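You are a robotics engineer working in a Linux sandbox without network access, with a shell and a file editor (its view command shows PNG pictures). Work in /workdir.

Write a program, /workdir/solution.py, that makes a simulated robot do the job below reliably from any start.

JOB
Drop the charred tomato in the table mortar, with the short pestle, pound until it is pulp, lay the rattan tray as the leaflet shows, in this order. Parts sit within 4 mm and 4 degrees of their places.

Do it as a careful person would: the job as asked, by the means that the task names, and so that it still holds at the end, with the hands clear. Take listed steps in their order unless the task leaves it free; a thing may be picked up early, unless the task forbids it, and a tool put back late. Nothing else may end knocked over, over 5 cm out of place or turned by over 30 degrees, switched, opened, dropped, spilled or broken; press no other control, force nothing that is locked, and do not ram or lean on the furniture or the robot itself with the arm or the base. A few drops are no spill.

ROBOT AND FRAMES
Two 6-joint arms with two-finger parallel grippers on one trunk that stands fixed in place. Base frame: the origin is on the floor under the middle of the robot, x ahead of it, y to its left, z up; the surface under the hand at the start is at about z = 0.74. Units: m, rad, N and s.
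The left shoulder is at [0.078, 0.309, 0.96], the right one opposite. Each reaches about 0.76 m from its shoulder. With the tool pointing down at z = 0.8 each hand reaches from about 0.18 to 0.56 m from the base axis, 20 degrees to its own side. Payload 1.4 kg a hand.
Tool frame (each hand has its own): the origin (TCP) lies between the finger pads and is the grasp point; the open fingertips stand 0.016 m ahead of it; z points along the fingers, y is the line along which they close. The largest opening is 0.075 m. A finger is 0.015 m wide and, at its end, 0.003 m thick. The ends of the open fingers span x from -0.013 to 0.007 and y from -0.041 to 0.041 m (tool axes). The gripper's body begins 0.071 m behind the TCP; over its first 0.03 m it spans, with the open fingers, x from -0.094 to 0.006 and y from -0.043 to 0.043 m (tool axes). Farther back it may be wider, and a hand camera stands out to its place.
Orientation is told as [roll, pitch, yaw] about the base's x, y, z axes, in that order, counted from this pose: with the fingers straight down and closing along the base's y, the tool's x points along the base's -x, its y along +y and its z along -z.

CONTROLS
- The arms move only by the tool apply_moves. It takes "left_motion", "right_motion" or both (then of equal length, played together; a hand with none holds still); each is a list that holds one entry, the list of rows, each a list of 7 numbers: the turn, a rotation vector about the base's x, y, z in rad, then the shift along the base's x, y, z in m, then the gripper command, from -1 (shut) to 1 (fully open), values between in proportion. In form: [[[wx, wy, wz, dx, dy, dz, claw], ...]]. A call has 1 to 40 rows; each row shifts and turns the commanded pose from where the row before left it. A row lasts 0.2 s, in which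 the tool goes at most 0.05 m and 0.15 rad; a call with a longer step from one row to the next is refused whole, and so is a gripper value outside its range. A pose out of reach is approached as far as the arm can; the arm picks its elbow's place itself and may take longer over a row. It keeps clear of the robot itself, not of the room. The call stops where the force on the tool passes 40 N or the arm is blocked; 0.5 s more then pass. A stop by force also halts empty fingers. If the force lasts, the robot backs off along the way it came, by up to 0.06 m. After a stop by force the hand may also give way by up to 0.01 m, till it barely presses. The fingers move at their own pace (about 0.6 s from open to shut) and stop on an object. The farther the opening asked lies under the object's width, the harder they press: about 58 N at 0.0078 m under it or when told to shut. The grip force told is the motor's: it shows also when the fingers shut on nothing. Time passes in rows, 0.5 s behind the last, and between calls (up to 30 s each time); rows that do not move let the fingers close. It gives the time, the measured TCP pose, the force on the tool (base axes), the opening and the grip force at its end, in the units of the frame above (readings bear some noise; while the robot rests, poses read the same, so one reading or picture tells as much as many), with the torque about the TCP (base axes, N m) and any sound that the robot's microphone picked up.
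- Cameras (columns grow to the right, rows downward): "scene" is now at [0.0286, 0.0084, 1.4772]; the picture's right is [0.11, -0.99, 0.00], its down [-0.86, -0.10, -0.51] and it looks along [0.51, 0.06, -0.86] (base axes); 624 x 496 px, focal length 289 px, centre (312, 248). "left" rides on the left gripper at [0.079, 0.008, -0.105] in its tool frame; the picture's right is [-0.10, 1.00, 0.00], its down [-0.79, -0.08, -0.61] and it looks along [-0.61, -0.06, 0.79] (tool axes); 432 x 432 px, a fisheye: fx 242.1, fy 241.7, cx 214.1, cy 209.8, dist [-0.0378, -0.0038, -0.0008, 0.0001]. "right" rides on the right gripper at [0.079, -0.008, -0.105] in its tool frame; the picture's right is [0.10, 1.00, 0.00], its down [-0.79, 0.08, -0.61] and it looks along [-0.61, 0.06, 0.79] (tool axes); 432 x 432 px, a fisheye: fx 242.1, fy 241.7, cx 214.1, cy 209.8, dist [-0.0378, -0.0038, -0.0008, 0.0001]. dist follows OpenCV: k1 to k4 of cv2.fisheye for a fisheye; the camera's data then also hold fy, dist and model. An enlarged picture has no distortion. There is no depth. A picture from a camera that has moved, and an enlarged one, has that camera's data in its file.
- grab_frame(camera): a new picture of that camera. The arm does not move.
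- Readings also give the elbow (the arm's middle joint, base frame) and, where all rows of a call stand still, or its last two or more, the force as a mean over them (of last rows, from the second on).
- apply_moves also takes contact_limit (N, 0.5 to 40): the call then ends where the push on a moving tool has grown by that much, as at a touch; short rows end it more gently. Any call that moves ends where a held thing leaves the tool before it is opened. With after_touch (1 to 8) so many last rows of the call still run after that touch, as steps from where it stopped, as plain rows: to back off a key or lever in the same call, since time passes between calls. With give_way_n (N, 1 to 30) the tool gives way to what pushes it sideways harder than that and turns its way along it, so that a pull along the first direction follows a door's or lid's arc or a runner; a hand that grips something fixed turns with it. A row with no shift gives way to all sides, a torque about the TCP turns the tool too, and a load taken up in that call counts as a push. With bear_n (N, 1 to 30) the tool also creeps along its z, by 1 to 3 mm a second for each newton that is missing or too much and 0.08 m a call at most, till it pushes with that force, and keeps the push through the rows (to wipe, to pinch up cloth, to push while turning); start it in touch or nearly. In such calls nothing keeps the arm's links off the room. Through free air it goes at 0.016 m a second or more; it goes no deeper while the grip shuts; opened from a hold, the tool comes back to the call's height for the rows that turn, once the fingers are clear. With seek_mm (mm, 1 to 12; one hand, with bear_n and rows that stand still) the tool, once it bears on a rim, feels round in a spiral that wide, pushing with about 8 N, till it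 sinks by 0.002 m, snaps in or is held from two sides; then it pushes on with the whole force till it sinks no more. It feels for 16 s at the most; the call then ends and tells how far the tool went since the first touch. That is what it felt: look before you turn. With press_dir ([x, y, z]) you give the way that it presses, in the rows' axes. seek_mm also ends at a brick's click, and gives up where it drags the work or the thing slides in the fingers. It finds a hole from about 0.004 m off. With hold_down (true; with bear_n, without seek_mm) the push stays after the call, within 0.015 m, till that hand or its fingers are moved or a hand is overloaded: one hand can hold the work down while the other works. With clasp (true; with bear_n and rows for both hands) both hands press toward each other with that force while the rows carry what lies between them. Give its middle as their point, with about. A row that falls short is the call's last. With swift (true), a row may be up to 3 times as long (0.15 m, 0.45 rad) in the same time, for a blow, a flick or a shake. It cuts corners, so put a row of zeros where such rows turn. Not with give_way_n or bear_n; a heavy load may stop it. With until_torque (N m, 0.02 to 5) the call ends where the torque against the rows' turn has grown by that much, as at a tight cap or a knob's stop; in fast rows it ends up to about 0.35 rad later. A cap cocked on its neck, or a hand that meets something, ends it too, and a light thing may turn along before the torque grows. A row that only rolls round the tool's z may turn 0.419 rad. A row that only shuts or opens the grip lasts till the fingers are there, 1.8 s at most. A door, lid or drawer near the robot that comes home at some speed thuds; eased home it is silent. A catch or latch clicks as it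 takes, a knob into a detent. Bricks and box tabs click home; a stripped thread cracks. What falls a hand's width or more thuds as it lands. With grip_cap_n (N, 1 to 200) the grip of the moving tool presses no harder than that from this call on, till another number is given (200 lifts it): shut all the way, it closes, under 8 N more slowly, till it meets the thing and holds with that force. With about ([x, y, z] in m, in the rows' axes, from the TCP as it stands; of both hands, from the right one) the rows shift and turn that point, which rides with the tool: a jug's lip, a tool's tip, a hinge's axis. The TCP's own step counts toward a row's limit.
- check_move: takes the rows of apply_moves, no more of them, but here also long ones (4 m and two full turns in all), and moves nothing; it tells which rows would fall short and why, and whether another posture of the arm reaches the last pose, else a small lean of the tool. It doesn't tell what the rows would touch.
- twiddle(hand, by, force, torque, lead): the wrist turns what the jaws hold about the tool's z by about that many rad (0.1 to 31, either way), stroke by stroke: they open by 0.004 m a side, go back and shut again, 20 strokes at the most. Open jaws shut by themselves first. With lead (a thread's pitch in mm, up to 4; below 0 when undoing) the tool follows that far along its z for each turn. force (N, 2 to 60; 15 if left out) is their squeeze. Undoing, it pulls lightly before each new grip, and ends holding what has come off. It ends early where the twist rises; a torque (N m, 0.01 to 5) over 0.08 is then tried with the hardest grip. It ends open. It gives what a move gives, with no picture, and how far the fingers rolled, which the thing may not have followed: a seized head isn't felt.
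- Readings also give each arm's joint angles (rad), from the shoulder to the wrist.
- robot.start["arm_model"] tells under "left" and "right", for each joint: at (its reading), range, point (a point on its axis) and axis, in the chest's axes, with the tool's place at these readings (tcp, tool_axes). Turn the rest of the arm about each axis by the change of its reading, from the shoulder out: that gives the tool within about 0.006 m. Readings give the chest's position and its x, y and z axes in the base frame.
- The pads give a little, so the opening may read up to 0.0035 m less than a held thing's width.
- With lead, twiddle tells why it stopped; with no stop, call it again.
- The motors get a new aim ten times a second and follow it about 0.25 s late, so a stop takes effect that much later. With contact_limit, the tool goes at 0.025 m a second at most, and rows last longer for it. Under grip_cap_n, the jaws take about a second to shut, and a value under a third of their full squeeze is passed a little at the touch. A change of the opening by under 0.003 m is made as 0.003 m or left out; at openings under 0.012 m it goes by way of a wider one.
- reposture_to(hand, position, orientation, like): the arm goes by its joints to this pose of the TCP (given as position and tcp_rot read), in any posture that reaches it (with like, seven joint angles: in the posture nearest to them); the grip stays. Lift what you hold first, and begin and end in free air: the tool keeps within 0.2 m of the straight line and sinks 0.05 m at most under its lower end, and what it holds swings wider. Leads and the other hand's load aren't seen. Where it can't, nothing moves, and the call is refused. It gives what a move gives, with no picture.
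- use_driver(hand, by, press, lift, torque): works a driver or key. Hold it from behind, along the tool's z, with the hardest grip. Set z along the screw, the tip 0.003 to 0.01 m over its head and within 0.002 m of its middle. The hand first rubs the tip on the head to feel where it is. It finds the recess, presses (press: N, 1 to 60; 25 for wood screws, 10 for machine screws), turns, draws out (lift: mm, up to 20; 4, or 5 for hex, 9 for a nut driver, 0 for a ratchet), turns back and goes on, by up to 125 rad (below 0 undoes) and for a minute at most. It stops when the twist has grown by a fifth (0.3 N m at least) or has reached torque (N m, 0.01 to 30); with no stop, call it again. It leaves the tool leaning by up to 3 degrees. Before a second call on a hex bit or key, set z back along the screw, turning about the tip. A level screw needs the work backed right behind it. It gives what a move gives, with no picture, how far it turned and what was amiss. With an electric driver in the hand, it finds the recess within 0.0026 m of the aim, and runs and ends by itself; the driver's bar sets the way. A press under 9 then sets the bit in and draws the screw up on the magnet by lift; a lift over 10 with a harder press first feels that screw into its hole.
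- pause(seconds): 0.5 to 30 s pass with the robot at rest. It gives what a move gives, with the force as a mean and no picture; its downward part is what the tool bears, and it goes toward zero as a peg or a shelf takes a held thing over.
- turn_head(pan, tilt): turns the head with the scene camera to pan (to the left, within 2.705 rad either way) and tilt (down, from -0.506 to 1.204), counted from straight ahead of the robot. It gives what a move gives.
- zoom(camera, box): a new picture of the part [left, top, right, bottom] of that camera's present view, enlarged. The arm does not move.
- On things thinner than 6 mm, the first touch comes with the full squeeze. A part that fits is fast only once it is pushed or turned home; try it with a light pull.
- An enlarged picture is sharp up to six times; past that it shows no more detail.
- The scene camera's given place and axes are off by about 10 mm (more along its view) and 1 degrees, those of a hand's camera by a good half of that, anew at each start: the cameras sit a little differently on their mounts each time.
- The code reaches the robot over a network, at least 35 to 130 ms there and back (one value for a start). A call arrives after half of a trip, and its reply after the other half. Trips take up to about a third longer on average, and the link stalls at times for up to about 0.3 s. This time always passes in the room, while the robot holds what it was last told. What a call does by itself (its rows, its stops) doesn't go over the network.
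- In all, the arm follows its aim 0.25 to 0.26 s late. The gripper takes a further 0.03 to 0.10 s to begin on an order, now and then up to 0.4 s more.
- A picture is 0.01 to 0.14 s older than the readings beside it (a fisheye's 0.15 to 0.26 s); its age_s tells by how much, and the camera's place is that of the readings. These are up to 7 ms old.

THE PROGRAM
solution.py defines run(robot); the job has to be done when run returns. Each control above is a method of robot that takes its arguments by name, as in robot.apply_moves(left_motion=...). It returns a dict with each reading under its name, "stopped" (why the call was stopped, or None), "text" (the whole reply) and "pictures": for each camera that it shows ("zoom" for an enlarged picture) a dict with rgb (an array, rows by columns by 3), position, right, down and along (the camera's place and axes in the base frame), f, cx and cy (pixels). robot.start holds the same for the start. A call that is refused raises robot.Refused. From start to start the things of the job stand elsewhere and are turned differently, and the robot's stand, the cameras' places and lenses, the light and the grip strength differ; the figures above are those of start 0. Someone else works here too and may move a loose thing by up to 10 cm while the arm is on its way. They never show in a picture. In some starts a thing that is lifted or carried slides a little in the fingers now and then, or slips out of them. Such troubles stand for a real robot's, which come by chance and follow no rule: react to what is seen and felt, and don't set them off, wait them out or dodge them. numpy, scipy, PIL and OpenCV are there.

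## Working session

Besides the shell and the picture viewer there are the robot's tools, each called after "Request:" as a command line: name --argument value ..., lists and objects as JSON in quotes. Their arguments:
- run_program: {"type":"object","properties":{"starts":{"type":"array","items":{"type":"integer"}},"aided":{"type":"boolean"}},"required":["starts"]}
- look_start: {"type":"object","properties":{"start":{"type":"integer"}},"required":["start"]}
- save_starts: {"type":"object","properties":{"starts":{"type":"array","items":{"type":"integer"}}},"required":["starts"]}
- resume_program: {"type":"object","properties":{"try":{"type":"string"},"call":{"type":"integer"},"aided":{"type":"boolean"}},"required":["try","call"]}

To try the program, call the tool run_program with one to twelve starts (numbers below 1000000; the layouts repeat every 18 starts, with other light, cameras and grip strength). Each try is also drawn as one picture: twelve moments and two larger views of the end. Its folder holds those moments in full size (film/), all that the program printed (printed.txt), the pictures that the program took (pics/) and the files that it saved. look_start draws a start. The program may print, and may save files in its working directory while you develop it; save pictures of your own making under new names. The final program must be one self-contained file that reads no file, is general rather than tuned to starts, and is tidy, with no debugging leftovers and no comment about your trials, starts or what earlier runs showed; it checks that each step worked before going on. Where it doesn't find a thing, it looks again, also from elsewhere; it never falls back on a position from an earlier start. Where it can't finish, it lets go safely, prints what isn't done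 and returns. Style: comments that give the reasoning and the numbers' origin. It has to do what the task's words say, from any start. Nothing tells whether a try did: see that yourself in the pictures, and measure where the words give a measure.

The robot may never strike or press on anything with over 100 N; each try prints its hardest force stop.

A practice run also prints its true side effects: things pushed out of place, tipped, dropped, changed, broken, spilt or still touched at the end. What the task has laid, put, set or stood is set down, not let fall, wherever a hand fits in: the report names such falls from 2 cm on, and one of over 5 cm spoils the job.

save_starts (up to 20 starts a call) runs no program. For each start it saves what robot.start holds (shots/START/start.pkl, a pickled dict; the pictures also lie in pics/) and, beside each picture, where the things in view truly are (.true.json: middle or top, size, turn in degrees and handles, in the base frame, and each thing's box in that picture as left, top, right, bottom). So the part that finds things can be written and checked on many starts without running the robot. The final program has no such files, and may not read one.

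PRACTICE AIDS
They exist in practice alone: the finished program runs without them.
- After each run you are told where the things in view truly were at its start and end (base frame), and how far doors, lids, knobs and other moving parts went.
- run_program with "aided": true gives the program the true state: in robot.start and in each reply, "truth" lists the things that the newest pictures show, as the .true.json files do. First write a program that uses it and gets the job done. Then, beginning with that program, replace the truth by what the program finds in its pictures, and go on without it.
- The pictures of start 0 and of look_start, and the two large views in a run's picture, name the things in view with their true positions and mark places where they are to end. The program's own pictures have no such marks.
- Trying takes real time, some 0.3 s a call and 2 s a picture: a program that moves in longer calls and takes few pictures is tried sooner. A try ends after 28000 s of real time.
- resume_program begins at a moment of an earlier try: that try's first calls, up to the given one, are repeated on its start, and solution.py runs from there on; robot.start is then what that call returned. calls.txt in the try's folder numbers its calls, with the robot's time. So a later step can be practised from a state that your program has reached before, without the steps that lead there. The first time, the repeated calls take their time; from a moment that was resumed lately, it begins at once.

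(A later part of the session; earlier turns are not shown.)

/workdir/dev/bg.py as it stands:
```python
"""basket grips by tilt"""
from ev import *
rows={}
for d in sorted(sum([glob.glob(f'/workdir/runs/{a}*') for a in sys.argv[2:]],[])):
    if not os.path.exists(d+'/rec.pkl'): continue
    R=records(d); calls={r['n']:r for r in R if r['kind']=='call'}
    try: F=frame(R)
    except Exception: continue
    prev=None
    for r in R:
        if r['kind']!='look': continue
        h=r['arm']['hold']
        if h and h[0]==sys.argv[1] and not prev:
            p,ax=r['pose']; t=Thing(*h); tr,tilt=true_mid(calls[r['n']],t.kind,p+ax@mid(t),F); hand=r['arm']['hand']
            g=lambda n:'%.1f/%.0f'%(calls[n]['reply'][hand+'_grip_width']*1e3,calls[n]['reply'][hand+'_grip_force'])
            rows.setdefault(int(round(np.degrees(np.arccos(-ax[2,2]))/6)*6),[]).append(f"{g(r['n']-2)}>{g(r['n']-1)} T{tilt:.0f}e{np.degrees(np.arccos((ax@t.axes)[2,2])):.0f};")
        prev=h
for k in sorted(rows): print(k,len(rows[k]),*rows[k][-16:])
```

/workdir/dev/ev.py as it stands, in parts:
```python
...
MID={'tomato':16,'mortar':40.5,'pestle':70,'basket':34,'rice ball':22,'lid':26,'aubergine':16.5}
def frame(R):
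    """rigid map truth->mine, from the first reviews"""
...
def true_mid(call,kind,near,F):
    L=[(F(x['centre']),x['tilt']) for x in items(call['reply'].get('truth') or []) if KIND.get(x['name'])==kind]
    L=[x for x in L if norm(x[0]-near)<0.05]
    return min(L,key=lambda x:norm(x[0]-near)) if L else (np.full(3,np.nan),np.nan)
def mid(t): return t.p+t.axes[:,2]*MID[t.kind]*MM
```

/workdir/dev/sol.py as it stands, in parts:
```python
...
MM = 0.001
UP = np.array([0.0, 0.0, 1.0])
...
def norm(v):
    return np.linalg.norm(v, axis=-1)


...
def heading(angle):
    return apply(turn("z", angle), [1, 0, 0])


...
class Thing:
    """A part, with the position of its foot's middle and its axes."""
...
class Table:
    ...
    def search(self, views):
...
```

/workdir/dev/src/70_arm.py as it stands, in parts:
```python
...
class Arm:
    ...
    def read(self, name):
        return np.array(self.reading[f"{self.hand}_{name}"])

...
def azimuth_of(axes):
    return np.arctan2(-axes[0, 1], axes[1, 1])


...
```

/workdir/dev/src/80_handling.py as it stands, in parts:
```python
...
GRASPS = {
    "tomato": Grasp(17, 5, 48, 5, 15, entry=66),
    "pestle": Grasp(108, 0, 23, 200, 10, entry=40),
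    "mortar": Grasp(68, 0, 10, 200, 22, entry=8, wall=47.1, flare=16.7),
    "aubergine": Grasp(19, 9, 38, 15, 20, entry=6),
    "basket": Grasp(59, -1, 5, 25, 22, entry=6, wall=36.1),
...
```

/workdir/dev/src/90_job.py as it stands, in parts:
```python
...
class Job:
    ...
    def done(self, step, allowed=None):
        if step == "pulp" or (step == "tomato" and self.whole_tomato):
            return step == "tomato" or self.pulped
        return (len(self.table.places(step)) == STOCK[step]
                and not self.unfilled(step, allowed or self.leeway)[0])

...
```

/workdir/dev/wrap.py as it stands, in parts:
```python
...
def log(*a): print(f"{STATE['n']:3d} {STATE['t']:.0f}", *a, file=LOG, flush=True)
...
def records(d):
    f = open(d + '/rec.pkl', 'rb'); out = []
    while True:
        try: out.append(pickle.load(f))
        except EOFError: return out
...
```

Request:
run_program --starts '[65,66,68,72,83,84,46,49,51,52,53,55]' --aided true

```text
start 65: the program ran to its end; ended at 819 s after 522 calls; force stops 0; side effects: none; picture: runs/022_start65/film.png
truly, at the start (base frame, m): charred tomato middle [0.544, -0.427, 0.761], turned -68.0 degrees; table mortar middle [0.402, -0.386, 0.786], turned -88.0 degrees; short pestle middle [0.531, -0.344, 0.815], turned -88.0 degrees; rattan tray middle [0.527, -0.1, 0.783], turned -90.0 degrees; rice basket middle [0.403, 0.216, 0.779], turned -98.0 degrees; sticky rice ball middle [0.376, -0.522, 0.767], turned -88.0 degrees; basket lid middle [0.42, 0.335, 0.771], turned -98.0 degrees; round aubergine middle [0.629, -0.515, 0.762], turned -88.0 degrees; rice basket middle [0.514, 0.201, 0.779], turned -98.0 degrees; sticky rice ball middle [0.461, -0.519, 0.767], turned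 -88.0 degrees; basket lid middle [0.531, 0.32, 0.771], turned -98.0 degrees; round aubergine middle [0.627, -0.44, 0.762], turned -88.0 degrees; rice basket middle [0.625, 0.186, 0.779], turned -98.0 degrees; sticky rice ball middle [0.546, -0.517, 0.767], turned -88.0 degrees; basket lid middle [0.642, 0.304, 0.771], turned -98.0 degrees; round aubergine middle [0.625, -0.365, 0.762], turned -88.0 degrees
truly, at the end (base frame, m): table mortar middle [0.528, -0.099, 0.849], turned -46.0 degrees; short pestle middle [0.532, -0.344, 0.815], turned -88.0 degrees; rattan tray middle [0.527, -0.1, 0.783], turned -90.0 degrees; rice basket middle [0.642, -0.1, 0.842], turned -140.0 degrees; basket lid middle [0.641, -0.101, 0.876], turned -148.0 degrees; round aubergine middle [0.408, -0.1, 0.825], turned -39.0 degrees; rice basket middle [0.471, -0.003, 0.842], turned -116.0 degrees; basket lid middle [0.471, -0.005, 0.876], turned -135.0 degrees; round aubergine middle [0.586, 0.003, 0.825], turned -82.0 degrees; rice basket middle [0.468, -0.196, 0.842], turned -155.0 degrees; basket lid middle [0.467, -0.196, 0.876], turned -147.0 degrees; round aubergine middle [0.585, -0.203, 0.825], turned -61.0 degrees; serving tray middle [0.499, -0.433, 0.762], turned -88.0 degrees
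Trying again: the aubergine is not between the fingers.

start 66: the program ran to its end; ended at 866 s after 532 calls; force stops 0; side effects: none; picture: runs/022_start66/film.png
truly, at the start (base frame, m): charred tomato middle [0.549, -0.272, 0.761], turned -68.0 degrees; table mortar middle [0.407, -0.233, 0.786], turned -88.0 degrees; short pestle middle [0.536, -0.19, 0.815], turned -88.0 degrees; rattan tray middle [0.534, 0.047, 0.783], turned -90.0 degrees; rice basket middle [0.381, 0.305, 0.779], turned -89.0 degrees; sticky rice ball middle [0.382, -0.368, 0.767], turned -88.0 degrees; basket lid middle [0.38, 0.425, 0.771], turned -89.0 degrees; round aubergine middle [0.634, -0.36, 0.762], turned -88.0 degrees; rice basket middle [0.493, 0.306, 0.779], turned -89.0 degrees; sticky rice ball middle [0.467, -0.366, 0.767], turned -88.0 degrees; basket lid middle [0.492, 0.426, 0.771], turned -89.0 degrees; round aubergine middle [0.632, -0.285, 0.762], turned -88.0 degrees; rice basket middle [0.605, 0.308, 0.779], turned -89.0 degrees; sticky rice ball middle [0.552, -0.363, 0.767], turned -88.0 degrees; basket lid middle [0.604, 0.428, 0.771], turned -89.0 degrees; basket tray middle [0.493, 0.366, 0.747], turned -89.0 degrees
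truly, at the end (base frame, m): table mortar middle [0.533, 0.051, 0.849], turned -101.0 degrees; short pestle middle [0.535, -0.189, 0.815], turned -88.0 degrees; rattan tray middle [0.534, 0.047, 0.783], turned -90.0 degrees; rice basket middle [0.647, 0.047, 0.842], turned -105.0 degrees; basket lid middle [0.648, 0.048, 0.876], turned -163.0 degrees; round aubergine middle [0.591, 0.149, 0.825], turned -15.0 degrees; rice basket middle [0.477, -0.05, 0.842], turned -132.0 degrees; basket lid middle [0.478, 0.143, 0.876], turned -119.0 degrees; round aubergine middle [0.594, -0.053, 0.825], turned -64.0 degrees; rice basket middle [0.477, 0.144, 0.842], turned -106.0 degrees; sticky rice ball middle [0.476, -0.05, 0.842], turned -50.0 degrees; basket lid middle [0.476, -0.051, 0.876], turned -142.0 degrees; round aubergine middle [0.416, 0.049, 0.825], turned -60.0 degrees; basket tray middle [0.493, 0.366, 0.747], turned -89.0 degrees; serving tray middle [0.504, -0.279, 0.762], turned -88.0 degrees

start 68: the program ran to its end; ended at 820 s after 516 calls; force stops 0; side effects: none; picture: runs/022_start68/film.png
truly, at the start (base frame, m): charred tomato middle [0.55, -0.25, 0.761], turned -66.0 degrees; table mortar middle [0.407, -0.216, 0.786], turned -86.0 degrees; short pestle middle [0.533, -0.168, 0.815], turned -86.0 degrees; rattan tray middle [0.53, 0.086, 0.783], turned -95.0 degrees; rice basket middle [0.401, 0.38, 0.779], turned -95.0 degrees; sticky rice ball middle [0.387, -0.353, 0.767], turned -86.0 degrees; basket lid middle [0.411, 0.5, 0.771], turned -95.0 degrees; round aubergine middle [0.64, -0.333, 0.762], turned -86.0 degrees; rice basket middle [0.513, 0.371, 0.779], turned -95.0 degrees; sticky rice ball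 middle [0.472, -0.346, 0.767], turned -86.0 degrees; basket lid middle [0.522, 0.491, 0.771], turned -95.0 degrees; round aubergine middle [0.634, -0.258, 0.762], turned -86.0 degrees; rice basket middle [0.624, 0.362, 0.779], turned -95.0 degrees; sticky rice ball middle [0.557, -0.34, 0.767], turned -86.0 degrees; basket lid middle [0.634, 0.481, 0.771], turned -95.0 degrees; round aubergine middle [0.628, -0.183, 0.762], turned -86.0 degrees
truly, at the end (base frame, m): table mortar middle [0.53, 0.085, 0.849], turned -78.0 degrees; short pestle middle [0.536, -0.167, 0.815], turned -85.0 degrees; rattan tray middle [0.53, 0.086, 0.783], turned -95.0 degrees; rice basket middle [0.641, 0.075, 0.842], turned -135.0 degrees; basket lid middle [0.483, 0.188, 0.876], turned -138.0 degrees; round aubergine middle [0.582, -0.021, 0.825], turned -43.0 degrees; rice basket middle [0.482, 0.188, 0.842], turned -117.0 degrees; basket lid middle [0.639, 0.075, 0.876], turned -157.0 degrees; round aubergine middle [0.598, 0.182, 0.825], turned -11.0 degrees; rice basket middle [0.465, -0.007, 0.842], turned -136.0 degrees; sticky rice ball middle [0.464, -0.007, 0.842], turned -46.0 degrees; basket lid middle [0.464, -0.007, 0.876], turned -149.0 degrees; round aubergine middle [0.413, 0.097, 0.825], turned -56.0 degrees; basket tray middle [0.517, 0.431, 0.747], turned -95.0 degrees; serving tray middle [0.505, -0.258, 0.762], turned -86.0 degrees

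start 72: the program ran to its end; ended at 822 s after 527 calls; force stops 0; side effects: none; picture: runs/022_start72/film.png
truly, at the start (base frame, m): charred tomato middle [0.548, -0.279, 0.761], turned -68.0 degrees; table mortar middle [0.406, -0.24, 0.786], turned -88.0 degrees; short pestle middle [0.535, -0.197, 0.815], turned -88.0 degrees; rattan tray middle [0.537, 0.037, 0.783], turned -91.0 degrees; rice basket middle [0.402, 0.325, 0.779], turned -91.0 degrees; sticky rice ball middle [0.381, -0.376, 0.767], turned -88.0 degrees; basket lid middle [0.404, 0.445, 0.771], turned -91.0 degrees; round aubergine middle [0.634, -0.367, 0.762], turned -88.0 degrees; rice basket middle [0.514, 0.324, 0.779], turned -91.0 degrees; sticky rice ball middle [0.466, -0.373, 0.767], turned -88.0 degrees; basket lid middle [0.516, 0.444, 0.771], turned -91.0 degrees; round aubergine middle [0.631, -0.292, 0.762], turned -88.0 degrees; rice basket middle [0.626, 0.322, 0.779], turned -91.0 degrees; sticky rice ball middle [0.551, -0.37, 0.767], turned -88.0 degrees; basket lid middle [0.628, 0.442, 0.771], turned -91.0 degrees; round aubergine middle [0.629, -0.217, 0.762], turned -88.0 degrees
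truly, at the end (base frame, m): table mortar middle [0.537, 0.039, 0.849], turned -32.0 degrees; short pestle middle [0.534, -0.197, 0.815], turned -88.0 degrees; rattan tray middle [0.537, 0.037, 0.783], turned -91.0 degrees; rice basket middle [0.652, 0.034, 0.842], turned -117.0 degrees; basket lid middle [0.653, 0.033, 0.876], turned -163.0 degrees; round aubergine middle [0.417, 0.039, 0.825], turned -32.0 degrees; rice basket middle [0.482, 0.134, 0.842], turned -113.0 degrees; basket lid middle [0.482, 0.135, 0.876], turned -131.0 degrees; round aubergine middle [0.599, 0.138, 0.825], turned -17.0 degrees; rice basket middle [0.479, -0.061, 0.842], turned -141.0 degrees; sticky rice ball middle [0.479, -0.06, 0.842], turned -47.0 degrees; basket lid middle [0.478, -0.061, 0.876], turned -146.0 degrees; round aubergine middle [0.595, -0.067, 0.825], turned -80.0 degrees; basket tray middle [0.515, 0.384, 0.747], turned -91.0 degrees; serving tray middle [0.503, -0.286, 0.762], turned -88.0 degrees

start 83: the program ran to its end; ended at 834 s after 529 calls; force stops 0; side effects: none; picture: runs/022_start83/film.png
truly, at the start (base frame, m): charred tomato middle [0.544, -0.427, 0.761], turned -68.0 degrees; table mortar middle [0.402, -0.386, 0.786], turned -88.0 degrees; short pestle middle [0.531, -0.344, 0.815], turned -88.0 degrees; rattan tray middle [0.527, -0.1, 0.783], turned -90.0 degrees; rice basket middle [0.403, 0.216, 0.779], turned -98.0 degrees; sticky rice ball middle [0.376, -0.522, 0.767], turned -88.0 degrees; basket lid middle [0.42, 0.335, 0.771], turned -98.0 degrees; round aubergine middle [0.629, -0.515, 0.762], turned -88.0 degrees; rice basket middle [0.514, 0.201, 0.779], turned -98.0 degrees; sticky rice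 ball middle [0.461, -0.519, 0.767], turned -88.0 degrees; basket lid middle [0.531, 0.32, 0.771], turned -98.0 degrees; round aubergine middle [0.627, -0.44, 0.762], turned -88.0 degrees; rice basket middle [0.625, 0.186, 0.779], turned -98.0 degrees; sticky rice ball middle [0.546, -0.517, 0.767], turned -88.0 degrees; basket lid middle [0.642, 0.304, 0.771], turned -98.0 degrees; round aubergine middle [0.625, -0.365, 0.762], turned -88.0 degrees
truly, at the end (base frame, m): table mortar middle [0.525, -0.099, 0.849], turned -45.0 degrees; short pestle middle [0.532, -0.343, 0.815], turned -88.0 degrees; rattan tray middle [0.527, -0.1, 0.783], turned -90.0 degrees; rice basket middle [0.64, -0.1, 0.842], turned -134.0 degrees; sticky rice ball middle [0.471, -0.003, 0.842], turned -17.0 degrees; basket lid middle [0.468, -0.194, 0.876], turned -154.0 degrees; round aubergine middle [0.586, 0.002, 0.825], turned -74.0 degrees; rice basket middle [0.469, -0.195, 0.842], turned -138.0 degrees; basket lid middle [0.639, -0.102, 0.876], turned -155.0 degrees; round aubergine middle [0.409, -0.099, 0.825], turned -45.0 degrees; rice basket middle [0.47, -0.003, 0.842], turned -114.0 degrees; basket lid middle [0.47, -0.003, 0.876], turned -135.0 degrees; round aubergine middle [0.586, -0.202, 0.825], turned -84.0 degrees; serving tray middle [0.499, -0.433, 0.762], turned -88.0 degrees; basket tray middle [0.523, 0.26, 0.747], turned -98.0 degrees

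start 84: the program ran to its end; ended at 1053 s after 695 calls; force stops 0; side effects: none; picture: runs/022_start84/film.png
truly, at the start (base frame, m): charred tomato middle [0.549, -0.272, 0.761], turned -68.0 degrees; table mortar middle [0.407, -0.233, 0.786], turned -88.0 degrees; short pestle middle [0.536, -0.19, 0.815], turned -88.0 degrees; rattan tray middle [0.534, 0.047, 0.783], turned -90.0 degrees; rice basket middle [0.381, 0.305, 0.779], turned -89.0 degrees; sticky rice ball middle [0.382, -0.368, 0.767], turned -88.0 degrees; basket lid middle [0.38, 0.425, 0.771], turned -89.0 degrees; round aubergine middle [0.634, -0.36, 0.762], turned -88.0 degrees; rice basket middle [0.493, 0.306, 0.779], turned -89.0 degrees; sticky rice ball middle [0.467, -0.366, 0.767], turned -88.0 degrees; basket lid middle [0.492, 0.426, 0.771], turned -89.0 degrees; round aubergine middle [0.632, -0.285, 0.762], turned -88.0 degrees; rice basket middle [0.605, 0.308, 0.779], turned -89.0 degrees; sticky rice ball middle [0.552, -0.363, 0.767], turned -88.0 degrees; basket lid middle [0.604, 0.428, 0.771], turned -89.0 degrees; round aubergine middle [0.629, -0.21, 0.762], turned -88.0 degrees
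truly, at the end (base frame, m): table mortar middle [0.534, 0.049, 0.849], turned -93.0 degrees; short pestle middle [0.536, -0.189, 0.815], turned -88.0 degrees; rattan tray middle [0.534, 0.047, 0.783], turned -90.0 degrees; rice basket middle [0.648, 0.049, 0.842], turned -108.0 degrees; basket lid middle [0.649, 0.049, 0.876], turned -157.0 degrees; round aubergine middle [0.593, 0.148, 0.825], turned -11.0 degrees; rice basket middle [0.477, -0.052, 0.842], turned -132.0 degrees; basket lid middle [0.478, -0.053, 0.876], turned -141.0 degrees; round aubergine middle [0.593, -0.055, 0.825], turned -65.0 degrees; rice basket middle [0.476, 0.144, 0.842], turned -110.0 degrees; basket lid middle [0.476, 0.143, 0.876], turned -123.0 degrees; round aubergine middle [0.416, 0.048, 0.825], turned -60.0 degrees; basket tray middle [0.493, 0.366, 0.747], turned -89.0 degrees; serving tray middle [0.504, -0.279, 0.762], turned -88.0 degrees
Trying again: the rice ball has slid in the fingers.
Trying again: the rice ball has slid in the fingers.
Trying again: the rice ball has slid in the fingers.
Trying again: the rice ball has slid in the fingers.

start 46: the program ran to its end; ended at 818 s after 505 calls; force stops 0; side effects: none; picture: runs/022_start46/film.png
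truly, at the start (base frame, m): charred tomato middle [0.552, -0.265, 0.761], turned -70.0 degrees; table mortar middle [0.412, -0.22, 0.786], turned -90.0 degrees; short pestle middle [0.542, -0.182, 0.815], turned -90.0 degrees; rattan tray middle [0.514, 0.051, 0.783], turned -88.0 degrees; rice basket middle [0.418, 0.338, 0.779], turned -90.0 degrees; sticky rice ball middle [0.382, -0.355, 0.767], turned -90.0 degrees; basket lid middle [0.418, 0.458, 0.771], turned -90.0 degrees; rice basket middle [0.53, 0.338, 0.779], turned -90.0 degrees; sticky rice ball middle [0.467, -0.355, 0.767], turned -90.0 degrees; basket lid middle [0.53, 0.458, 0.771], turned -90.0 degrees; round aubergine middle [0.635, -0.28, 0.762], turned -90.0 degrees; rice basket middle [0.642, 0.338, 0.779], turned -90.0 degrees; sticky rice ball middle [0.552, -0.355, 0.767], turned -90.0 degrees; basket lid middle [0.642, 0.458, 0.771], turned -90.0 degrees; round aubergine middle [0.635, -0.205, 0.762], turned -90.0 degrees; serving tray middle [0.507, -0.27, 0.762], turned -90.0 degrees
truly, at the end (base frame, m): table mortar middle [0.515, 0.053, 0.849], turned -46.0 degrees; short pestle middle [0.541, -0.182, 0.815], turned -90.0 degrees; rattan tray middle [0.514, 0.051, 0.783], turned -88.0 degrees; rice basket middle [0.628, 0.055, 0.842], turned -126.0 degrees; basket lid middle [0.627, 0.056, 0.876], turned -151.0 degrees; round aubergine middle [0.571, 0.156, 0.825], turned -27.0 degrees; rice basket middle [0.46, -0.048, 0.842], turned -141.0 degrees; basket lid middle [0.459, -0.048, 0.876], turned -151.0 degrees; round aubergine middle [0.575, -0.049, 0.825], turned -67.0 degrees; rice basket middle [0.455, 0.147, 0.842], turned -123.0 degrees; sticky rice ball middle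 [0.454, 0.145, 0.842], turned -33.0 degrees; basket lid middle [0.454, 0.146, 0.876], turned -127.0 degrees; round aubergine middle [0.396, 0.048, 0.825], turned -58.0 degrees; basket tray middle [0.53, 0.398, 0.747], turned -90.0 degrees; serving tray middle [0.507, -0.27, 0.762], turned -90.0 degrees

start 49: the program ran to its end; ended at 832 s after 527 calls; force stops 0; side effects: none; picture: runs/022_start49/film.png
truly, at the start (base frame, m): charred tomato middle [0.554, -0.233, 0.761], turned -65.0 degrees; table mortar middle [0.41, -0.201, 0.786], turned -85.0 degrees; short pestle middle [0.536, -0.152, 0.815], turned -85.0 degrees; rattan tray middle [0.497, 0.097, 0.783], turned -87.0 degrees; rice basket middle [0.376, 0.389, 0.779], turned -92.0 degrees; sticky rice ball middle [0.392, -0.338, 0.767], turned -85.0 degrees; basket lid middle [0.38, 0.509, 0.771], turned -92.0 degrees; round aubergine middle [0.644, -0.315, 0.762], turned -85.0 degrees; rice basket middle [0.488, 0.385, 0.779], turned -92.0 degrees; sticky rice ball middle [0.477, -0.331, 0.767], turned -85.0 degrees; basket lid middle [0.492, 0.505, 0.771], turned -92.0 degrees; round aubergine middle [0.638, -0.241, 0.762], turned -85.0 degrees; rice basket middle [0.6, 0.381, 0.779], turned -92.0 degrees; sticky rice ball middle [0.562, -0.323, 0.767], turned -85.0 degrees; basket lid middle [0.604, 0.501, 0.771], turned -92.0 degrees; round aubergine middle [0.631, -0.166, 0.762], turned -85.0 degrees
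truly, at the end (base frame, m): table mortar middle [0.496, 0.099, 0.849], turned -41.0 degrees; short pestle middle [0.538, -0.15, 0.815], turned -85.0 degrees; rattan tray middle [0.497, 0.097, 0.783], turned -87.0 degrees; rice basket middle [0.611, 0.103, 0.842], turned -128.0 degrees; sticky rice ball middle [0.437, 0.191, 0.842], turned -27.0 degrees; basket lid middle [0.61, 0.103, 0.876], turned -145.0 degrees; round aubergine middle [0.551, 0.2, 0.825], turned -2.0 degrees; rice basket middle [0.445, -0.004, 0.842], turned -145.0 degrees; basket lid middle [0.445, -0.004, 0.876], turned -155.0 degrees; round aubergine middle [0.561, -0.002, 0.825], turned -61.0 degrees; rice basket middle [0.438, 0.191, 0.842], turned -114.0 degrees; basket lid middle [0.437, 0.191, 0.876], turned -127.0 degrees; round aubergine middle [0.379, 0.094, 0.825], turned -53.0 degrees; basket tray middle [0.49, 0.445, 0.747], turned -92.0 degrees; serving tray middle [0.509, -0.242, 0.762], turned -85.0 degrees

start 51: the program ran to its end; ended at 742 s after 485 calls; force stops 0; side effects: none; picture: runs/022_start51/film.png
truly, at the start (base frame, m): charred tomato middle [0.502, -0.215, 0.761], turned -70.0 degrees; table mortar middle [0.362, -0.17, 0.786], turned -90.0 degrees; short pestle middle [0.492, -0.132, 0.815], turned -90.0 degrees; rattan tray middle [0.477, 0.1, 0.783], turned -90.0 degrees; rice basket middle [0.362, 0.375, 0.779], turned -88.0 degrees; sticky rice ball middle [0.332, -0.305, 0.767], turned -90.0 degrees; basket lid middle [0.357, 0.495, 0.771], turned -88.0 degrees; round aubergine middle [0.585, -0.305, 0.762], turned -90.0 degrees; rice basket middle [0.474, 0.379, 0.779], turned -88.0 degrees; sticky rice ball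 middle [0.417, -0.305, 0.767], turned -90.0 degrees; basket lid middle [0.469, 0.499, 0.771], turned -88.0 degrees; round aubergine middle [0.585, -0.23, 0.762], turned -90.0 degrees; rice basket middle [0.585, 0.383, 0.779], turned -88.0 degrees; sticky rice ball middle [0.502, -0.305, 0.767], turned -90.0 degrees; basket lid middle [0.581, 0.503, 0.771], turned -88.0 degrees; round aubergine middle [0.585, -0.155, 0.762], turned -90.0 degrees
truly, at the end (base frame, m): table mortar middle [0.474, 0.103, 0.849], turned -69.0 degrees; short pestle middle [0.492, -0.133, 0.815], turned -90.0 degrees; rattan tray middle [0.477, 0.1, 0.783], turned -90.0 degrees; rice basket middle [0.421, 0.197, 0.842], turned -116.0 degrees; basket lid middle [0.59, 0.098, 0.876], turned -141.0 degrees; round aubergine middle [0.357, 0.098, 0.825], turned -54.0 degrees; rice basket middle [0.59, 0.099, 0.842], turned -117.0 degrees; basket lid middle [0.421, 0.197, 0.876], turned -128.0 degrees; round aubergine middle [0.539, 0.001, 0.825], turned -66.0 degrees; rice basket middle [0.421, 0.002, 0.842], turned -140.0 degrees; basket lid middle [0.422, 0.001, 0.876], turned -147.0 degrees; round aubergine middle [0.534, 0.203, 0.825], turned -35.0 degrees; basket tray middle [0.471, 0.439, 0.747], turned -88.0 degrees; serving tray middle [0.457, -0.22, 0.762], turned -90.0 degrees

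start 52: the program ran to its end; ended at 738 s after 486 calls; force stops 0; side effects: none; picture: runs/022_start52/film.png
truly, at the start (base frame, m): charred tomato middle [0.5, -0.321, 0.761], turned -71.0 degrees; table mortar middle [0.36, -0.274, 0.786], turned -91.0 degrees; short pestle middle [0.491, -0.238, 0.815], turned -91.0 degrees; rattan tray middle [0.477, 0.0, 0.783], turned -90.0 degrees; rice basket middle [0.373, 0.287, 0.779], turned -89.0 degrees; sticky rice ball middle [0.328, -0.408, 0.767], turned -91.0 degrees; basket lid middle [0.372, 0.407, 0.771], turned -89.0 degrees; round aubergine middle [0.581, -0.413, 0.762], turned -91.0 degrees; rice basket middle [0.485, 0.289, 0.779], turned -89.0 degrees; sticky rice ball middle [0.413, -0.41, 0.767], turned -91.0 degrees; basket lid middle [0.484, 0.409, 0.771], turned -89.0 degrees; round aubergine middle [0.582, -0.338, 0.762], turned -91.0 degrees; rice basket middle [0.597, 0.29, 0.779], turned -89.0 degrees; sticky rice ball middle [0.498, -0.411, 0.767], turned -91.0 degrees; basket lid middle [0.596, 0.41, 0.771], turned -89.0 degrees; round aubergine middle [0.584, -0.263, 0.762], turned -91.0 degrees
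truly, at the end (base frame, m): table mortar middle [0.479, 0.003, 0.849], turned -75.0 degrees; short pestle middle [0.492, -0.238, 0.815], turned -91.0 degrees; rattan tray middle [0.477, 0.0, 0.783], turned -90.0 degrees; rice basket middle [0.589, 0.0, 0.842], turned -113.0 degrees; basket lid middle [0.42, 0.096, 0.876], turned -137.0 degrees; round aubergine middle [0.536, -0.102, 0.825], turned -56.0 degrees; rice basket middle [0.42, 0.097, 0.842], turned -115.0 degrees; basket lid middle [0.588, 0.0, 0.876], turned -134.0 degrees; round aubergine middle [0.538, 0.102, 0.825], turned -22.0 degrees; rice basket middle [0.42, -0.098, 0.842], turned -136.0 degrees; basket lid middle [0.42, -0.099, 0.876], turned -150.0 degrees; round aubergine middle [0.358, 0.002, 0.825], turned -57.0 degrees; serving tray middle [0.455, -0.326, 0.762], turned -91.0 degrees; basket tray middle [0.484, 0.349, 0.747], turned -89.0 degrees

start 53: the program ran to its end; ended at 747 s after 479 calls; force stops 0; side effects: none; picture: runs/022_start53/film.png
truly, at the start (base frame, m): charred tomato middle [0.452, -0.265, 0.761], turned -70.0 degrees; table mortar middle [0.312, -0.22, 0.786], turned -90.0 degrees; short pestle middle [0.442, -0.182, 0.815], turned -90.0 degrees; rattan tray middle [0.427, 0.05, 0.783], turned -90.0 degrees; rice basket middle [0.33, 0.307, 0.779], turned -87.0 degrees; sticky rice ball middle [0.282, -0.355, 0.767], turned -90.0 degrees; basket lid middle [0.323, 0.427, 0.771], turned -87.0 degrees; round aubergine middle [0.535, -0.355, 0.762], turned -90.0 degrees; rice basket middle [0.442, 0.313, 0.779], turned -87.0 degrees; sticky rice ball middle [0.367, -0.355, 0.767], turned -90.0 degrees; basket lid middle [0.435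, 0.433, 0.771], turned -87.0 degrees; rice basket middle [0.553, 0.319, 0.779], turned -87.0 degrees; sticky rice ball middle [0.452, -0.355, 0.767], turned -90.0 degrees; basket lid middle [0.547, 0.439, 0.771], turned -87.0 degrees; round aubergine middle [0.535, -0.205, 0.762], turned -90.0 degrees; serving tray middle [0.407, -0.27, 0.762], turned -90.0 degrees
truly, at the end (base frame, m): table mortar middle [0.426, 0.051, 0.849], turned -73.0 degrees; short pestle middle [0.441, -0.183, 0.815], turned -90.0 degrees; rattan tray middle [0.427, 0.05, 0.783], turned -90.0 degrees; rice basket middle [0.37, 0.147, 0.842], turned -142.0 degrees; basket lid middle [0.371, 0.147, 0.876], turned -152.0 degrees; round aubergine middle [0.308, 0.051, 0.825], turned -33.0 degrees; rice basket middle [0.54, 0.05, 0.842], turned -111.0 degrees; basket lid middle [0.54, 0.05, 0.876], turned -135.0 degrees; round aubergine middle [0.486, -0.052, 0.825], turned -63.0 degrees; rice basket middle [0.37, -0.047, 0.842], turned -143.0 degrees; basket lid middle [0.37, -0.049, 0.876], turned -153.0 degrees; round aubergine middle [0.486, 0.152, 0.825], turned -23.0 degrees; basket tray middle [0.438, 0.373, 0.747], turned -87.0 degrees; serving tray middle [0.407, -0.27, 0.762], turned -90.0 degrees
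Trying again: the aubergine is not where it was.

start 55: the program ran to its end; ended at 808 s after 498 calls; force stops 0; side effects: none; picture: runs/022_start55/film.png
truly, at the start (base frame, m): charred tomato middle [0.507, -0.291, 0.761], turned -64.0 degrees; table mortar middle [0.363, -0.262, 0.786], turned -84.0 degrees; short pestle middle [0.488, -0.21, 0.815], turned -84.0 degrees; rattan tray middle [0.483, 0.04, 0.783], turned -90.0 degrees; rice basket middle [0.356, 0.338, 0.779], turned -81.0 degrees; sticky rice ball middle [0.348, -0.4, 0.767], turned -84.0 degrees; basket lid middle [0.338, 0.456, 0.771], turned -81.0 degrees; round aubergine middle [0.6, -0.372, 0.762], turned -84.0 degrees; rice basket middle [0.467, 0.355, 0.779], turned -81.0 degrees; sticky rice ball middle [0.433, -0.39, 0.767], turned -84.0 degrees; basket lid middle [0.448, 0.474, 0.771], turned -81.0 degrees; round aubergine middle [0.592, -0.297, 0.762], turned -84.0 degrees; rice basket middle [0.578, 0.372, 0.779], turned -81.0 degrees; sticky rice ball middle [0.517, -0.381, 0.767], turned -84.0 degrees; basket lid middle [0.559, 0.491, 0.771], turned -81.0 degrees; round aubergine middle [0.583, -0.223, 0.762], turned -84.0 degrees
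truly, at the end (base frame, m): table mortar middle [0.482, 0.041, 0.849], turned -58.0 degrees; short pestle middle [0.487, -0.21, 0.815], turned -84.0 degrees; rattan tray middle [0.483, 0.04, 0.783], turned -90.0 degrees; rice basket middle [0.426, -0.059, 0.842], turned -132.0 degrees; basket lid middle [0.428, 0.136, 0.876], turned -133.0 degrees; round aubergine middle [0.543, -0.063, 0.825], turned -49.0 degrees; rice basket middle [0.597, 0.038, 0.842], turned -104.0 degrees; basket lid middle [0.595, 0.038, 0.876], turned -130.0 degrees; round aubergine middle [0.543, 0.142, 0.825], turned 12.0 degrees; rice basket middle [0.428, 0.136, 0.842], turned -107.0 degrees; basket lid middle [0.426, -0.059, 0.876], turned -145.0 degrees; round aubergine middle [0.364, 0.04, 0.825], turned -68.0 degrees; basket tray middle [0.458, 0.414, 0.747], turned -81.0 degrees; serving tray middle [0.463, -0.301, 0.762], turned -84.0 degrees
```

```bash
cd /workdir/dev; cp -r src src_v8; python chk.py 022; OMP_NUM_THREADS=1 python bg.py basket 022 | cut -c1-300 | tail -4; OMP_NUM_THREADS=1 python sl2.py 022; for s in 51 66 52; do echo $s; sed -n '/PICK .* mortar/,/DONE mortar/p' /workdir/runs/022_start$s/log.txt | grep -v gripped | tail -9 | cut -c1-140; done
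```

```text
022_start46 mor(1,2) aub(2,1)(-0,1)(-2,0) bas(1,0)(1,0)(-1,1) ric(0,1)(-1,-2)(0,-1) lid(-1,1)(-1,-1)(-1,0)
022_start49 mor(-1,2) aub(0,-2)(-0,3)(-0,-0) bas(1,0)(3,-1)(-1,-0) ric(0,0)(-1,0)(0,1) lid(-1,0)(-1,0)(0,0)
022_start51 mor(-3,3) aub(-2,1)(-2,-2)(3,3) bas(0,-1)(0,-1)(1,-0) ric(-1,1)(-1,-1)(0,1) lid(0,-1)(0,0)(1,-1)
022_start52 mor(2,3) aub(2,-0)(-1,2)(0,0) bas(-1,0)(-0,-1)(-0,-0) ric(0,0)(0,0)(1,2) lid(-1,0)(0,-1)(0,-1)
022_start53 mor(-1,1) aub(0,-0)(-1,1)(0,0) bas(0,0)(-0,-1)(-0,1) ric(0,0)(0,0)(0,0) lid(0,0)(1,0)(0,-2)
022_start55 mor(-1,1) aub(1,-0)(-1,-0)(1,-1) bas(1,-2)(2,-2)(-0,-1) ric(-1,0)(0,-2)(-1,0) lid(-2,0)(0,0)(0,0)
022_start65 mor(1,1) aub(0,1)(-1,-0)(-1,-1) bas(2,0)(0,-1)(-2,2) ric(-2,0)(-1,-2)(0,1) lid(-1,-1)(0,-2)(-1,0)
022_start66 mor(-1,4) aub(-2,-0)(0,2)(1,2) bas(0,0)(-0,-1)(-0,1) ric(0,1)(1,0)(-1,0) lid(1,1)(1,-1)(-1,-1)
022_start68 mor(0,-1) aub(0,-1)(1,1)(2,-0) bas(-2,-1)(-0,-0)(-0,-0) ric(1,0)(1,0)(-1,0) lid(-2,0)(1,0)(-1,0)
022_start72 mor(0,2) aub(1,-0)(-2,-0)(1,-1) bas(2,-1)(-0,-2)(0,-1) ric(1,1)(-1,0)(0,1) lid(1,-1)(0,1)(-1,0)
022_start83 mor(-2,1) aub(0,-0)(0,1)(0,0) bas(0,0)(-0,-1)(-1,3) ric(1,0)(1,0)(0,0) lid(-1,-2)(0,0)(-1,1)
022_start84 mor(0,2) aub(0,-1)(0,1)(0,0) bas(1,2)(-2,-1)(-0,-1) ric(0,1)(-1,0)(2,0) lid(1,0)(0,-1)(1,-1)
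30 2 4.2/28>4.2/27 T3e3; 4.6/23>4.6/23 T1e2;
36 3 4.3/29>4.3/28 T3e2; 4.7/25>4.7/24 T3e2; 4.9/25>4.9/25 T2e2;
42 3 5.5/27>5.5/27 T1e1; 5.5/27>2.9/24 T6e6; 5.3/24>5.3/23 T1e1;
48 8 5.6/24>5.6/24 T3e3; 5.4/26>5.4/26 T1e1; 5.6/24>5.6/24 T3e3; 5.0/28>5.0/28 T3e3; 6.1/28>6.1/28 T2e2; 5.7/23>5.7/23 T1e3; 5.1/26>5.1/25 T2e2; 6.0/25>6.0/25 T3e2;
022_start53 275bas[0 -1 -4]w4>4 f24 err1;
022_start72 123mor[3 -2 -1]w11>11 f58 err1; 251bas[6 -2 1]w6>5 f28 err1;
022_start84 269bas[-1 1 -3]w5>5 f25 err4;
{'tomato': 12, 'pestle': 12, 'mortar': 12, 'aubergine': 46, 'basket': 39, 'rice ball': 46, 'lid': 38}
51
122 179   look [-1.1 -0.8 -2.2] [ 0.1  0.1 -0.2] held [ -6.7 -11.4   3.4] [ 7.9 -5.2 -3.7] lean 7.0
122 179  PUT [487.8  91.6 808.5]
124 186   look [1.3 0.6 0.3] [ 0.   0.1 -0.2] held [ 0.  0. -0.] [0. 0. 0.] lean 3.2
126 188   look [-0.1 -0.1 -0.5] [ 0.   0.  -0.1] held [ 0.  0. -0.] [0. 0. 0.] lean 1.0
128 191   settle 2 [-2.3  2.6 -7.7] [ 0.7  0.3 -0.8] ang 0.1
131 194   lower 3 [-0.5  0.5  0.7] F [ 0.2 -0.7 -4.5]
132 195   release off [-1.5  1.3 -3.2] lean 0.2 F [-0.2  0.4 -1.1]
138 202 review mortar [-1.2  1.1  0. ]
138 202 DONE mortar [-2.7  2.3  0. ]
66
126 198   look [-0.7 -0.3 -0.8] [-0.1  0.2  0.1] held [-3.5  8.8 -1.8] [-6.4 -2.   2.8] lean 5.8
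126 198  PUT [537.6  36.1 808.5]
128 205   look [ 0.8 -0.8 -0.3] [-0.3  0.   0.1] held [ 1.4 -0.8  1.1] [0.8 1.3 1. ] lean 6.3
130 207   look [-0.3 -0.2 -0.4] [-0.2  0.1 -0. ] held [-0.  0. -0.] [0. 0. 0.] lean 1.8
133 211   settle 3 [-4.1 -7.3 -7.9] [-0.1  1.2 -1.1] ang 0.2
136 214   lower 3 [-0.1  0.8  0.6] F [ 1.3  1.  -4.7]
137 216   release off [-1.4  0.8 -2. ] lean 0.3 F [ 0.3 -0.3  0.2]
143 225 review mortar [1.  2.8 0. ]
143 225 DONE mortar [-0.4  3.6  0. ]
52
128 181   look [-0.9  0.4 -0.4] [0.1 0.1 0.2] held [-7.5 10.2 -1.9] [-6.8 -4.3  3.8] lean 6.8
128 181  PUT [475.1  -0.8 808.5]
130 187   look [ 0.3 -1.5 -0.7] [-0.5 -0.2 -0.1] held [ 3.7 -1.6 -2.5] [0.5 3.4 0.3] lean 6.9
132 190   look [ 0.1 -0.3 -0.7] [-0.   0.1  0. ] held [0. 0. 0.] [0. 0. 0.] lean 1.7
134 192   settle 2 [ -3.5  -5.2 -10.1] [-1.  -0.   0.1] ang 0.3
138 196   lower 4 [0.2 0.3 0.5] F [ 2.   1.2 -2. ]
139 198   release off [ 0.9 -2.  -0.6] lean 0.2 F [1.8 1.2 0.6]
145 207 review mortar [0.9 4.9 0. ]
145 207 DONE mortar [1.8 2.9 0. ]
```

```bash
cd /workdir/dev; cat > t24.py <<'EOF'
from ev import *
import re
kind=sys.argv[1]; rows=[]
vec=lambda l:np.array(re.search(r'\[(.*?)\]',l)[1].split(),float)
for d in sorted(sum([glob.glob(f'/workdir/runs/{a}*') for a in sys.argv[2:]],[])):
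    R=records(d); calls={r['n']:r for r in R if r['kind']=='call'}; L=open(d+'/log.txt').read().split('\n'); F=frame(R)
    for i,l in enumerate(L):
        if f'DONE {kind}' not in l: continue
        n=int(l.split()[0]); done=vec(l); back=lambda w:next(x for x in L[i::-1] if w in x)
        low,rel,place=vec(back('  lower')),vec(back('release off')),vec(back(' PUT'))/1e3
        r=[r for r in R if r['kind']=='look' and r['n']<n][-1]; p,ax=r['pose']; t=Thing(*r['arm']['hold']); m=p+ax@mid(t)
        tr,tilt=true_mid(calls[r['n']],kind,m,F)
        fin=np.nanmean([true_mid(calls[k],kind,place+MID[kind]*MM*UP,F)[0] for k in range(n-3,n+1)],0)-place
        tg=heading(azimuth_of(ax)); s=np.cross(UP,tg); sign=np.sign((p-m)@s) if GRASPS[kind].wall else 1; B=np.array([tg,sign*s])[:,:2]
        row=[B@x[:2] for x in ((tr-m)*1e3,low,rel,fin*1e3,done)]+[fin[:2]*1e3-done[:2]]; rows.append(row)
        if norm(row[3])>float(os.environ.get('M',0)): print(d[14:],r['arm']['hand'][0],int(sign),'az%.0f'%np.degrees(azimuth_of(ax)),'T%.0f e%.1f'%(tilt,np.degrees(np.arccos((ax@t.axes)[2,2]))),*[f'{w}({a:.1f},{b:.1f})' for w,(a,b) in zip(('hold','low','rel','true','seen'),row)])
A=np.array(rows); print(len(A),'mean',np.nanmean(A,0).ravel(),'\nstd',np.nanstd(A,0).ravel()); print('true radius sorted top',np.sort(norm(A[:,3])[np.isfinite(A[:,3,0])])[-12:],'seen',np.sort(norm(A[:,4]))[-12:])
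EOF
OMP_NUM_THREADS=1 M=1.8 python t24.py mortar 015 016 019 021 022 2>/dev/null; OMP_NUM_THREADS=1 M=2.6 python t24.py aubergine 015 016 019 021 022 2>/dev/null
```

```text
015_start25 r 1 az37 T1 e1.2 hold(0.6,0.1) low(1.9,0.1) rel(1.2,1.0) true(2.7,1.7) seen(1.9,1.7)
015_start34 r -1 az37 T1 e1.3 hold(-0.1,-0.5) low(-0.2,-0.3) rel(-1.7,-0.1) true(-0.9,-2.2) seen(-1.2,-2.2)
015_start37 r -1 az29 T1 e1.0 hold(1.6,-0.4) low(0.4,-0.3) rel(0.0,1.8) true(1.7,-0.8) seen(1.6,-0.2)
015_start39 r -1 az48 T2 e2.6 hold(4.0,-2.3) low(-1.3,0.9) rel(-3.6,0.5) true(1.0,-3.3) seen(0.7,-2.6)
016_start25 r 1 az49 T6 e0.6 hold(0.1,1.0) low(-2.4,0.4) rel(-2.9,1.7) true(-2.1,2.1) seen(-6.5,3.0)
016_start25 l -1 az-36 T0 e0.8 hold(2.5,-1.3) low(0.3,0.2) rel(0.2,0.2) true(3.1,-0.9) seen(3.2,-1.3)
016_start28 r 1 az57 T1 e1.2 hold(1.8,-0.2) low(0.0,-0.2) rel(-0.7,1.1) true(1.8,-0.6) seen(1.2,-0.3)
016_start34 r -1 az32 T2 e2.6 hold(2.3,-3.2) low(-0.6,-0.0) rel(-2.8,-0.1) true(0.6,-3.3) seen(0.9,-3.0)
016_start42 l -1 az-25 T2 e1.7 hold(2.9,-1.1) low(0.5,-0.0) rel(-0.2,1.9) true(3.3,0.4) seen(3.7,0.4)
016_start43 r -1 az35 T1 e1.1 hold(-0.6,-0.4) low(0.6,0.3) rel(-2.5,3.3) true(-2.1,0.9) seen(-2.4,0.5)
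019_start102 r -1 az5 T2 e2.6 hold(2.4,-1.4) low(-0.4,-0.3) rel(-1.5,2.0) true(0.5,-2.0) seen(0.8,-2.2)
019_start106 r -1 az37 T3 e0.9 hold(-0.2,-0.2) low(0.2,-0.8) rel(-1.7,1.4) true(-2.5,-1.6) seen(-2.4,-1.4)
019_start107 r -1 az41 T1 e0.7 hold(-0.5,-0.5) low(0.2,-1.0) rel(-0.3,-3.2) true(0.5,-3.7) seen(0.3,-3.1)
021_start102 r -1 az5 T2 e2.5 hold(1.7,-2.2) low(-0.2,0.3) rel(-1.3,0.4) true(1.6,-2.9) seen(1.2,-3.2)
021_start50 l 1 az-24 T1 e1.2 hold(2.0,-1.9) low(0.0,-0.1) rel(-0.8,0.6) true(2.5,-2.5) seen(2.6,-2.4)
021_start54 r 1 az65 T1 e1.4 hold(0.2,1.2) low(2.1,-1.2) rel(1.0,-1.6) true(2.2,0.4) seen(1.9,0.4)
021_start56 r -1 az19 T1 e1.0 hold(0.9,-0.6) low(-0.9,-0.7) rel(-1.3,1.0) true(-1.7,-2.3) seen(-1.9,-2.0)
022_start46 r 1 az57 T1 e1.4 hold(1.9,-1.5) low(-0.2,-0.4) rel(-0.4,0.6) true(2.3,0.6) seen(2.3,0.4)
022_start49 r 1 az61 T2 e1.8 hold(-0.1,0.3) low(0.3,0.1) rel(-0.4,0.7) true(1.2,1.7) seen(0.4,1.5)
022_start51 l 1 az-26 T7 e1.0 hold(-0.6,0.9) low(-0.7,0.2) rel(-1.9,0.5) true(-4.0,1.5) seen(-3.4,0.9)
022_start52 r -1 az24 T1 e1.7 hold(2.4,-1.5) low(0.3,-0.2) rel(0.0,2.2) true(2.9,-2.0) seen(2.8,-1.9)
022_start55 r -1 az31 T1 e1.2 hold(0.3,-0.2) low(-0.2,-0.1) rel(-1.1,-0.5) true(-0.1,-1.9) seen(-0.9,-1.9)
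022_start66 r -1 az-1 T1 e1.8 hold(0.7,-1.3) low(-0.1,-0.8) rel(-1.4,-0.8) true(-0.6,-4.0) seen(-0.5,-3.6)
022_start72 r 1 az60 T1 e0.6 hold(0.2,0.6) low(1.0,-0.6) rel(-0.1,0.1) true(1.7,1.6) seen(1.2,1.6)
022_start83 r 1 az24 T1 e1.1 hold(0.4,0.4) low(0.7,0.4) rel(-2.4,-0.2) true(-1.5,1.8) seen(-1.6,1.3)
022_start84 r -1 az5 T1 e1.6 hold(0.2,-0.1) low(1.0,-0.2) rel(0.6,1.3) true(0.5,-2.1) seen(0.5,-1.8)
43 mean [ 0.74 -0.32  0.12 -0.13 -0.93  0.57  0.45 -0.52  0.1  -0.45  0.2   0.37] 
std [1.07 1.   0.76 0.45 1.08 1.14 1.6  1.64 1.85 1.55 0.63 0.49]
true radius sorted top [3.   3.14 3.21 3.29 3.34 3.36 3.48 3.53 3.56 3.72 4.01 4.28] seen [2.82 2.82 3.08 3.1  3.41 3.42 3.49 3.55 3.58 3.62 3.72 7.21]
015_start40 r 1 az55 T1 e0.4 hold(-1.7,0.5) low(-0.1,0.0) rel(-0.1,0.0) true(-1.3,2.6) seen(-2.4,1.9)
021_start47 r 1 az29 T1 e0.4 hold(6.9,6.9) low(1.9,0.3) rel(0.2,-0.6) true(6.6,5.5) seen(6.0,5.7)
022_start51 r 1 az31 T0 e0.2 hold(3.6,1.4) low(0.2,0.2) rel(0.4,-0.1) true(4.0,1.2) seen(2.9,0.7)
022_start72 r 1 az44 T3 e0.0 hold(-1.1,0.9) low(0.2,0.6) rel(-0.1,0.2) true(-1.3,2.4) seen(-1.5,2.1)
128 mean [ 0.23  0.31 -0.    0.    0.01  0.05  0.22  0.49 -0.21  0.26  0.36  0.34] 
std [1.13 0.79 0.75 0.45 0.5  0.38 1.2  0.89 1.13 0.89 0.36 0.36]
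true radius sorted top [2.16 2.18 2.21 2.32 2.46 2.5  2.52 2.55 2.75 2.96 4.15 8.58] seen [1.9  1.92 1.96 2.35 2.44 2.51 2.55 2.78 2.97 2.97 3.04 8.26]
```

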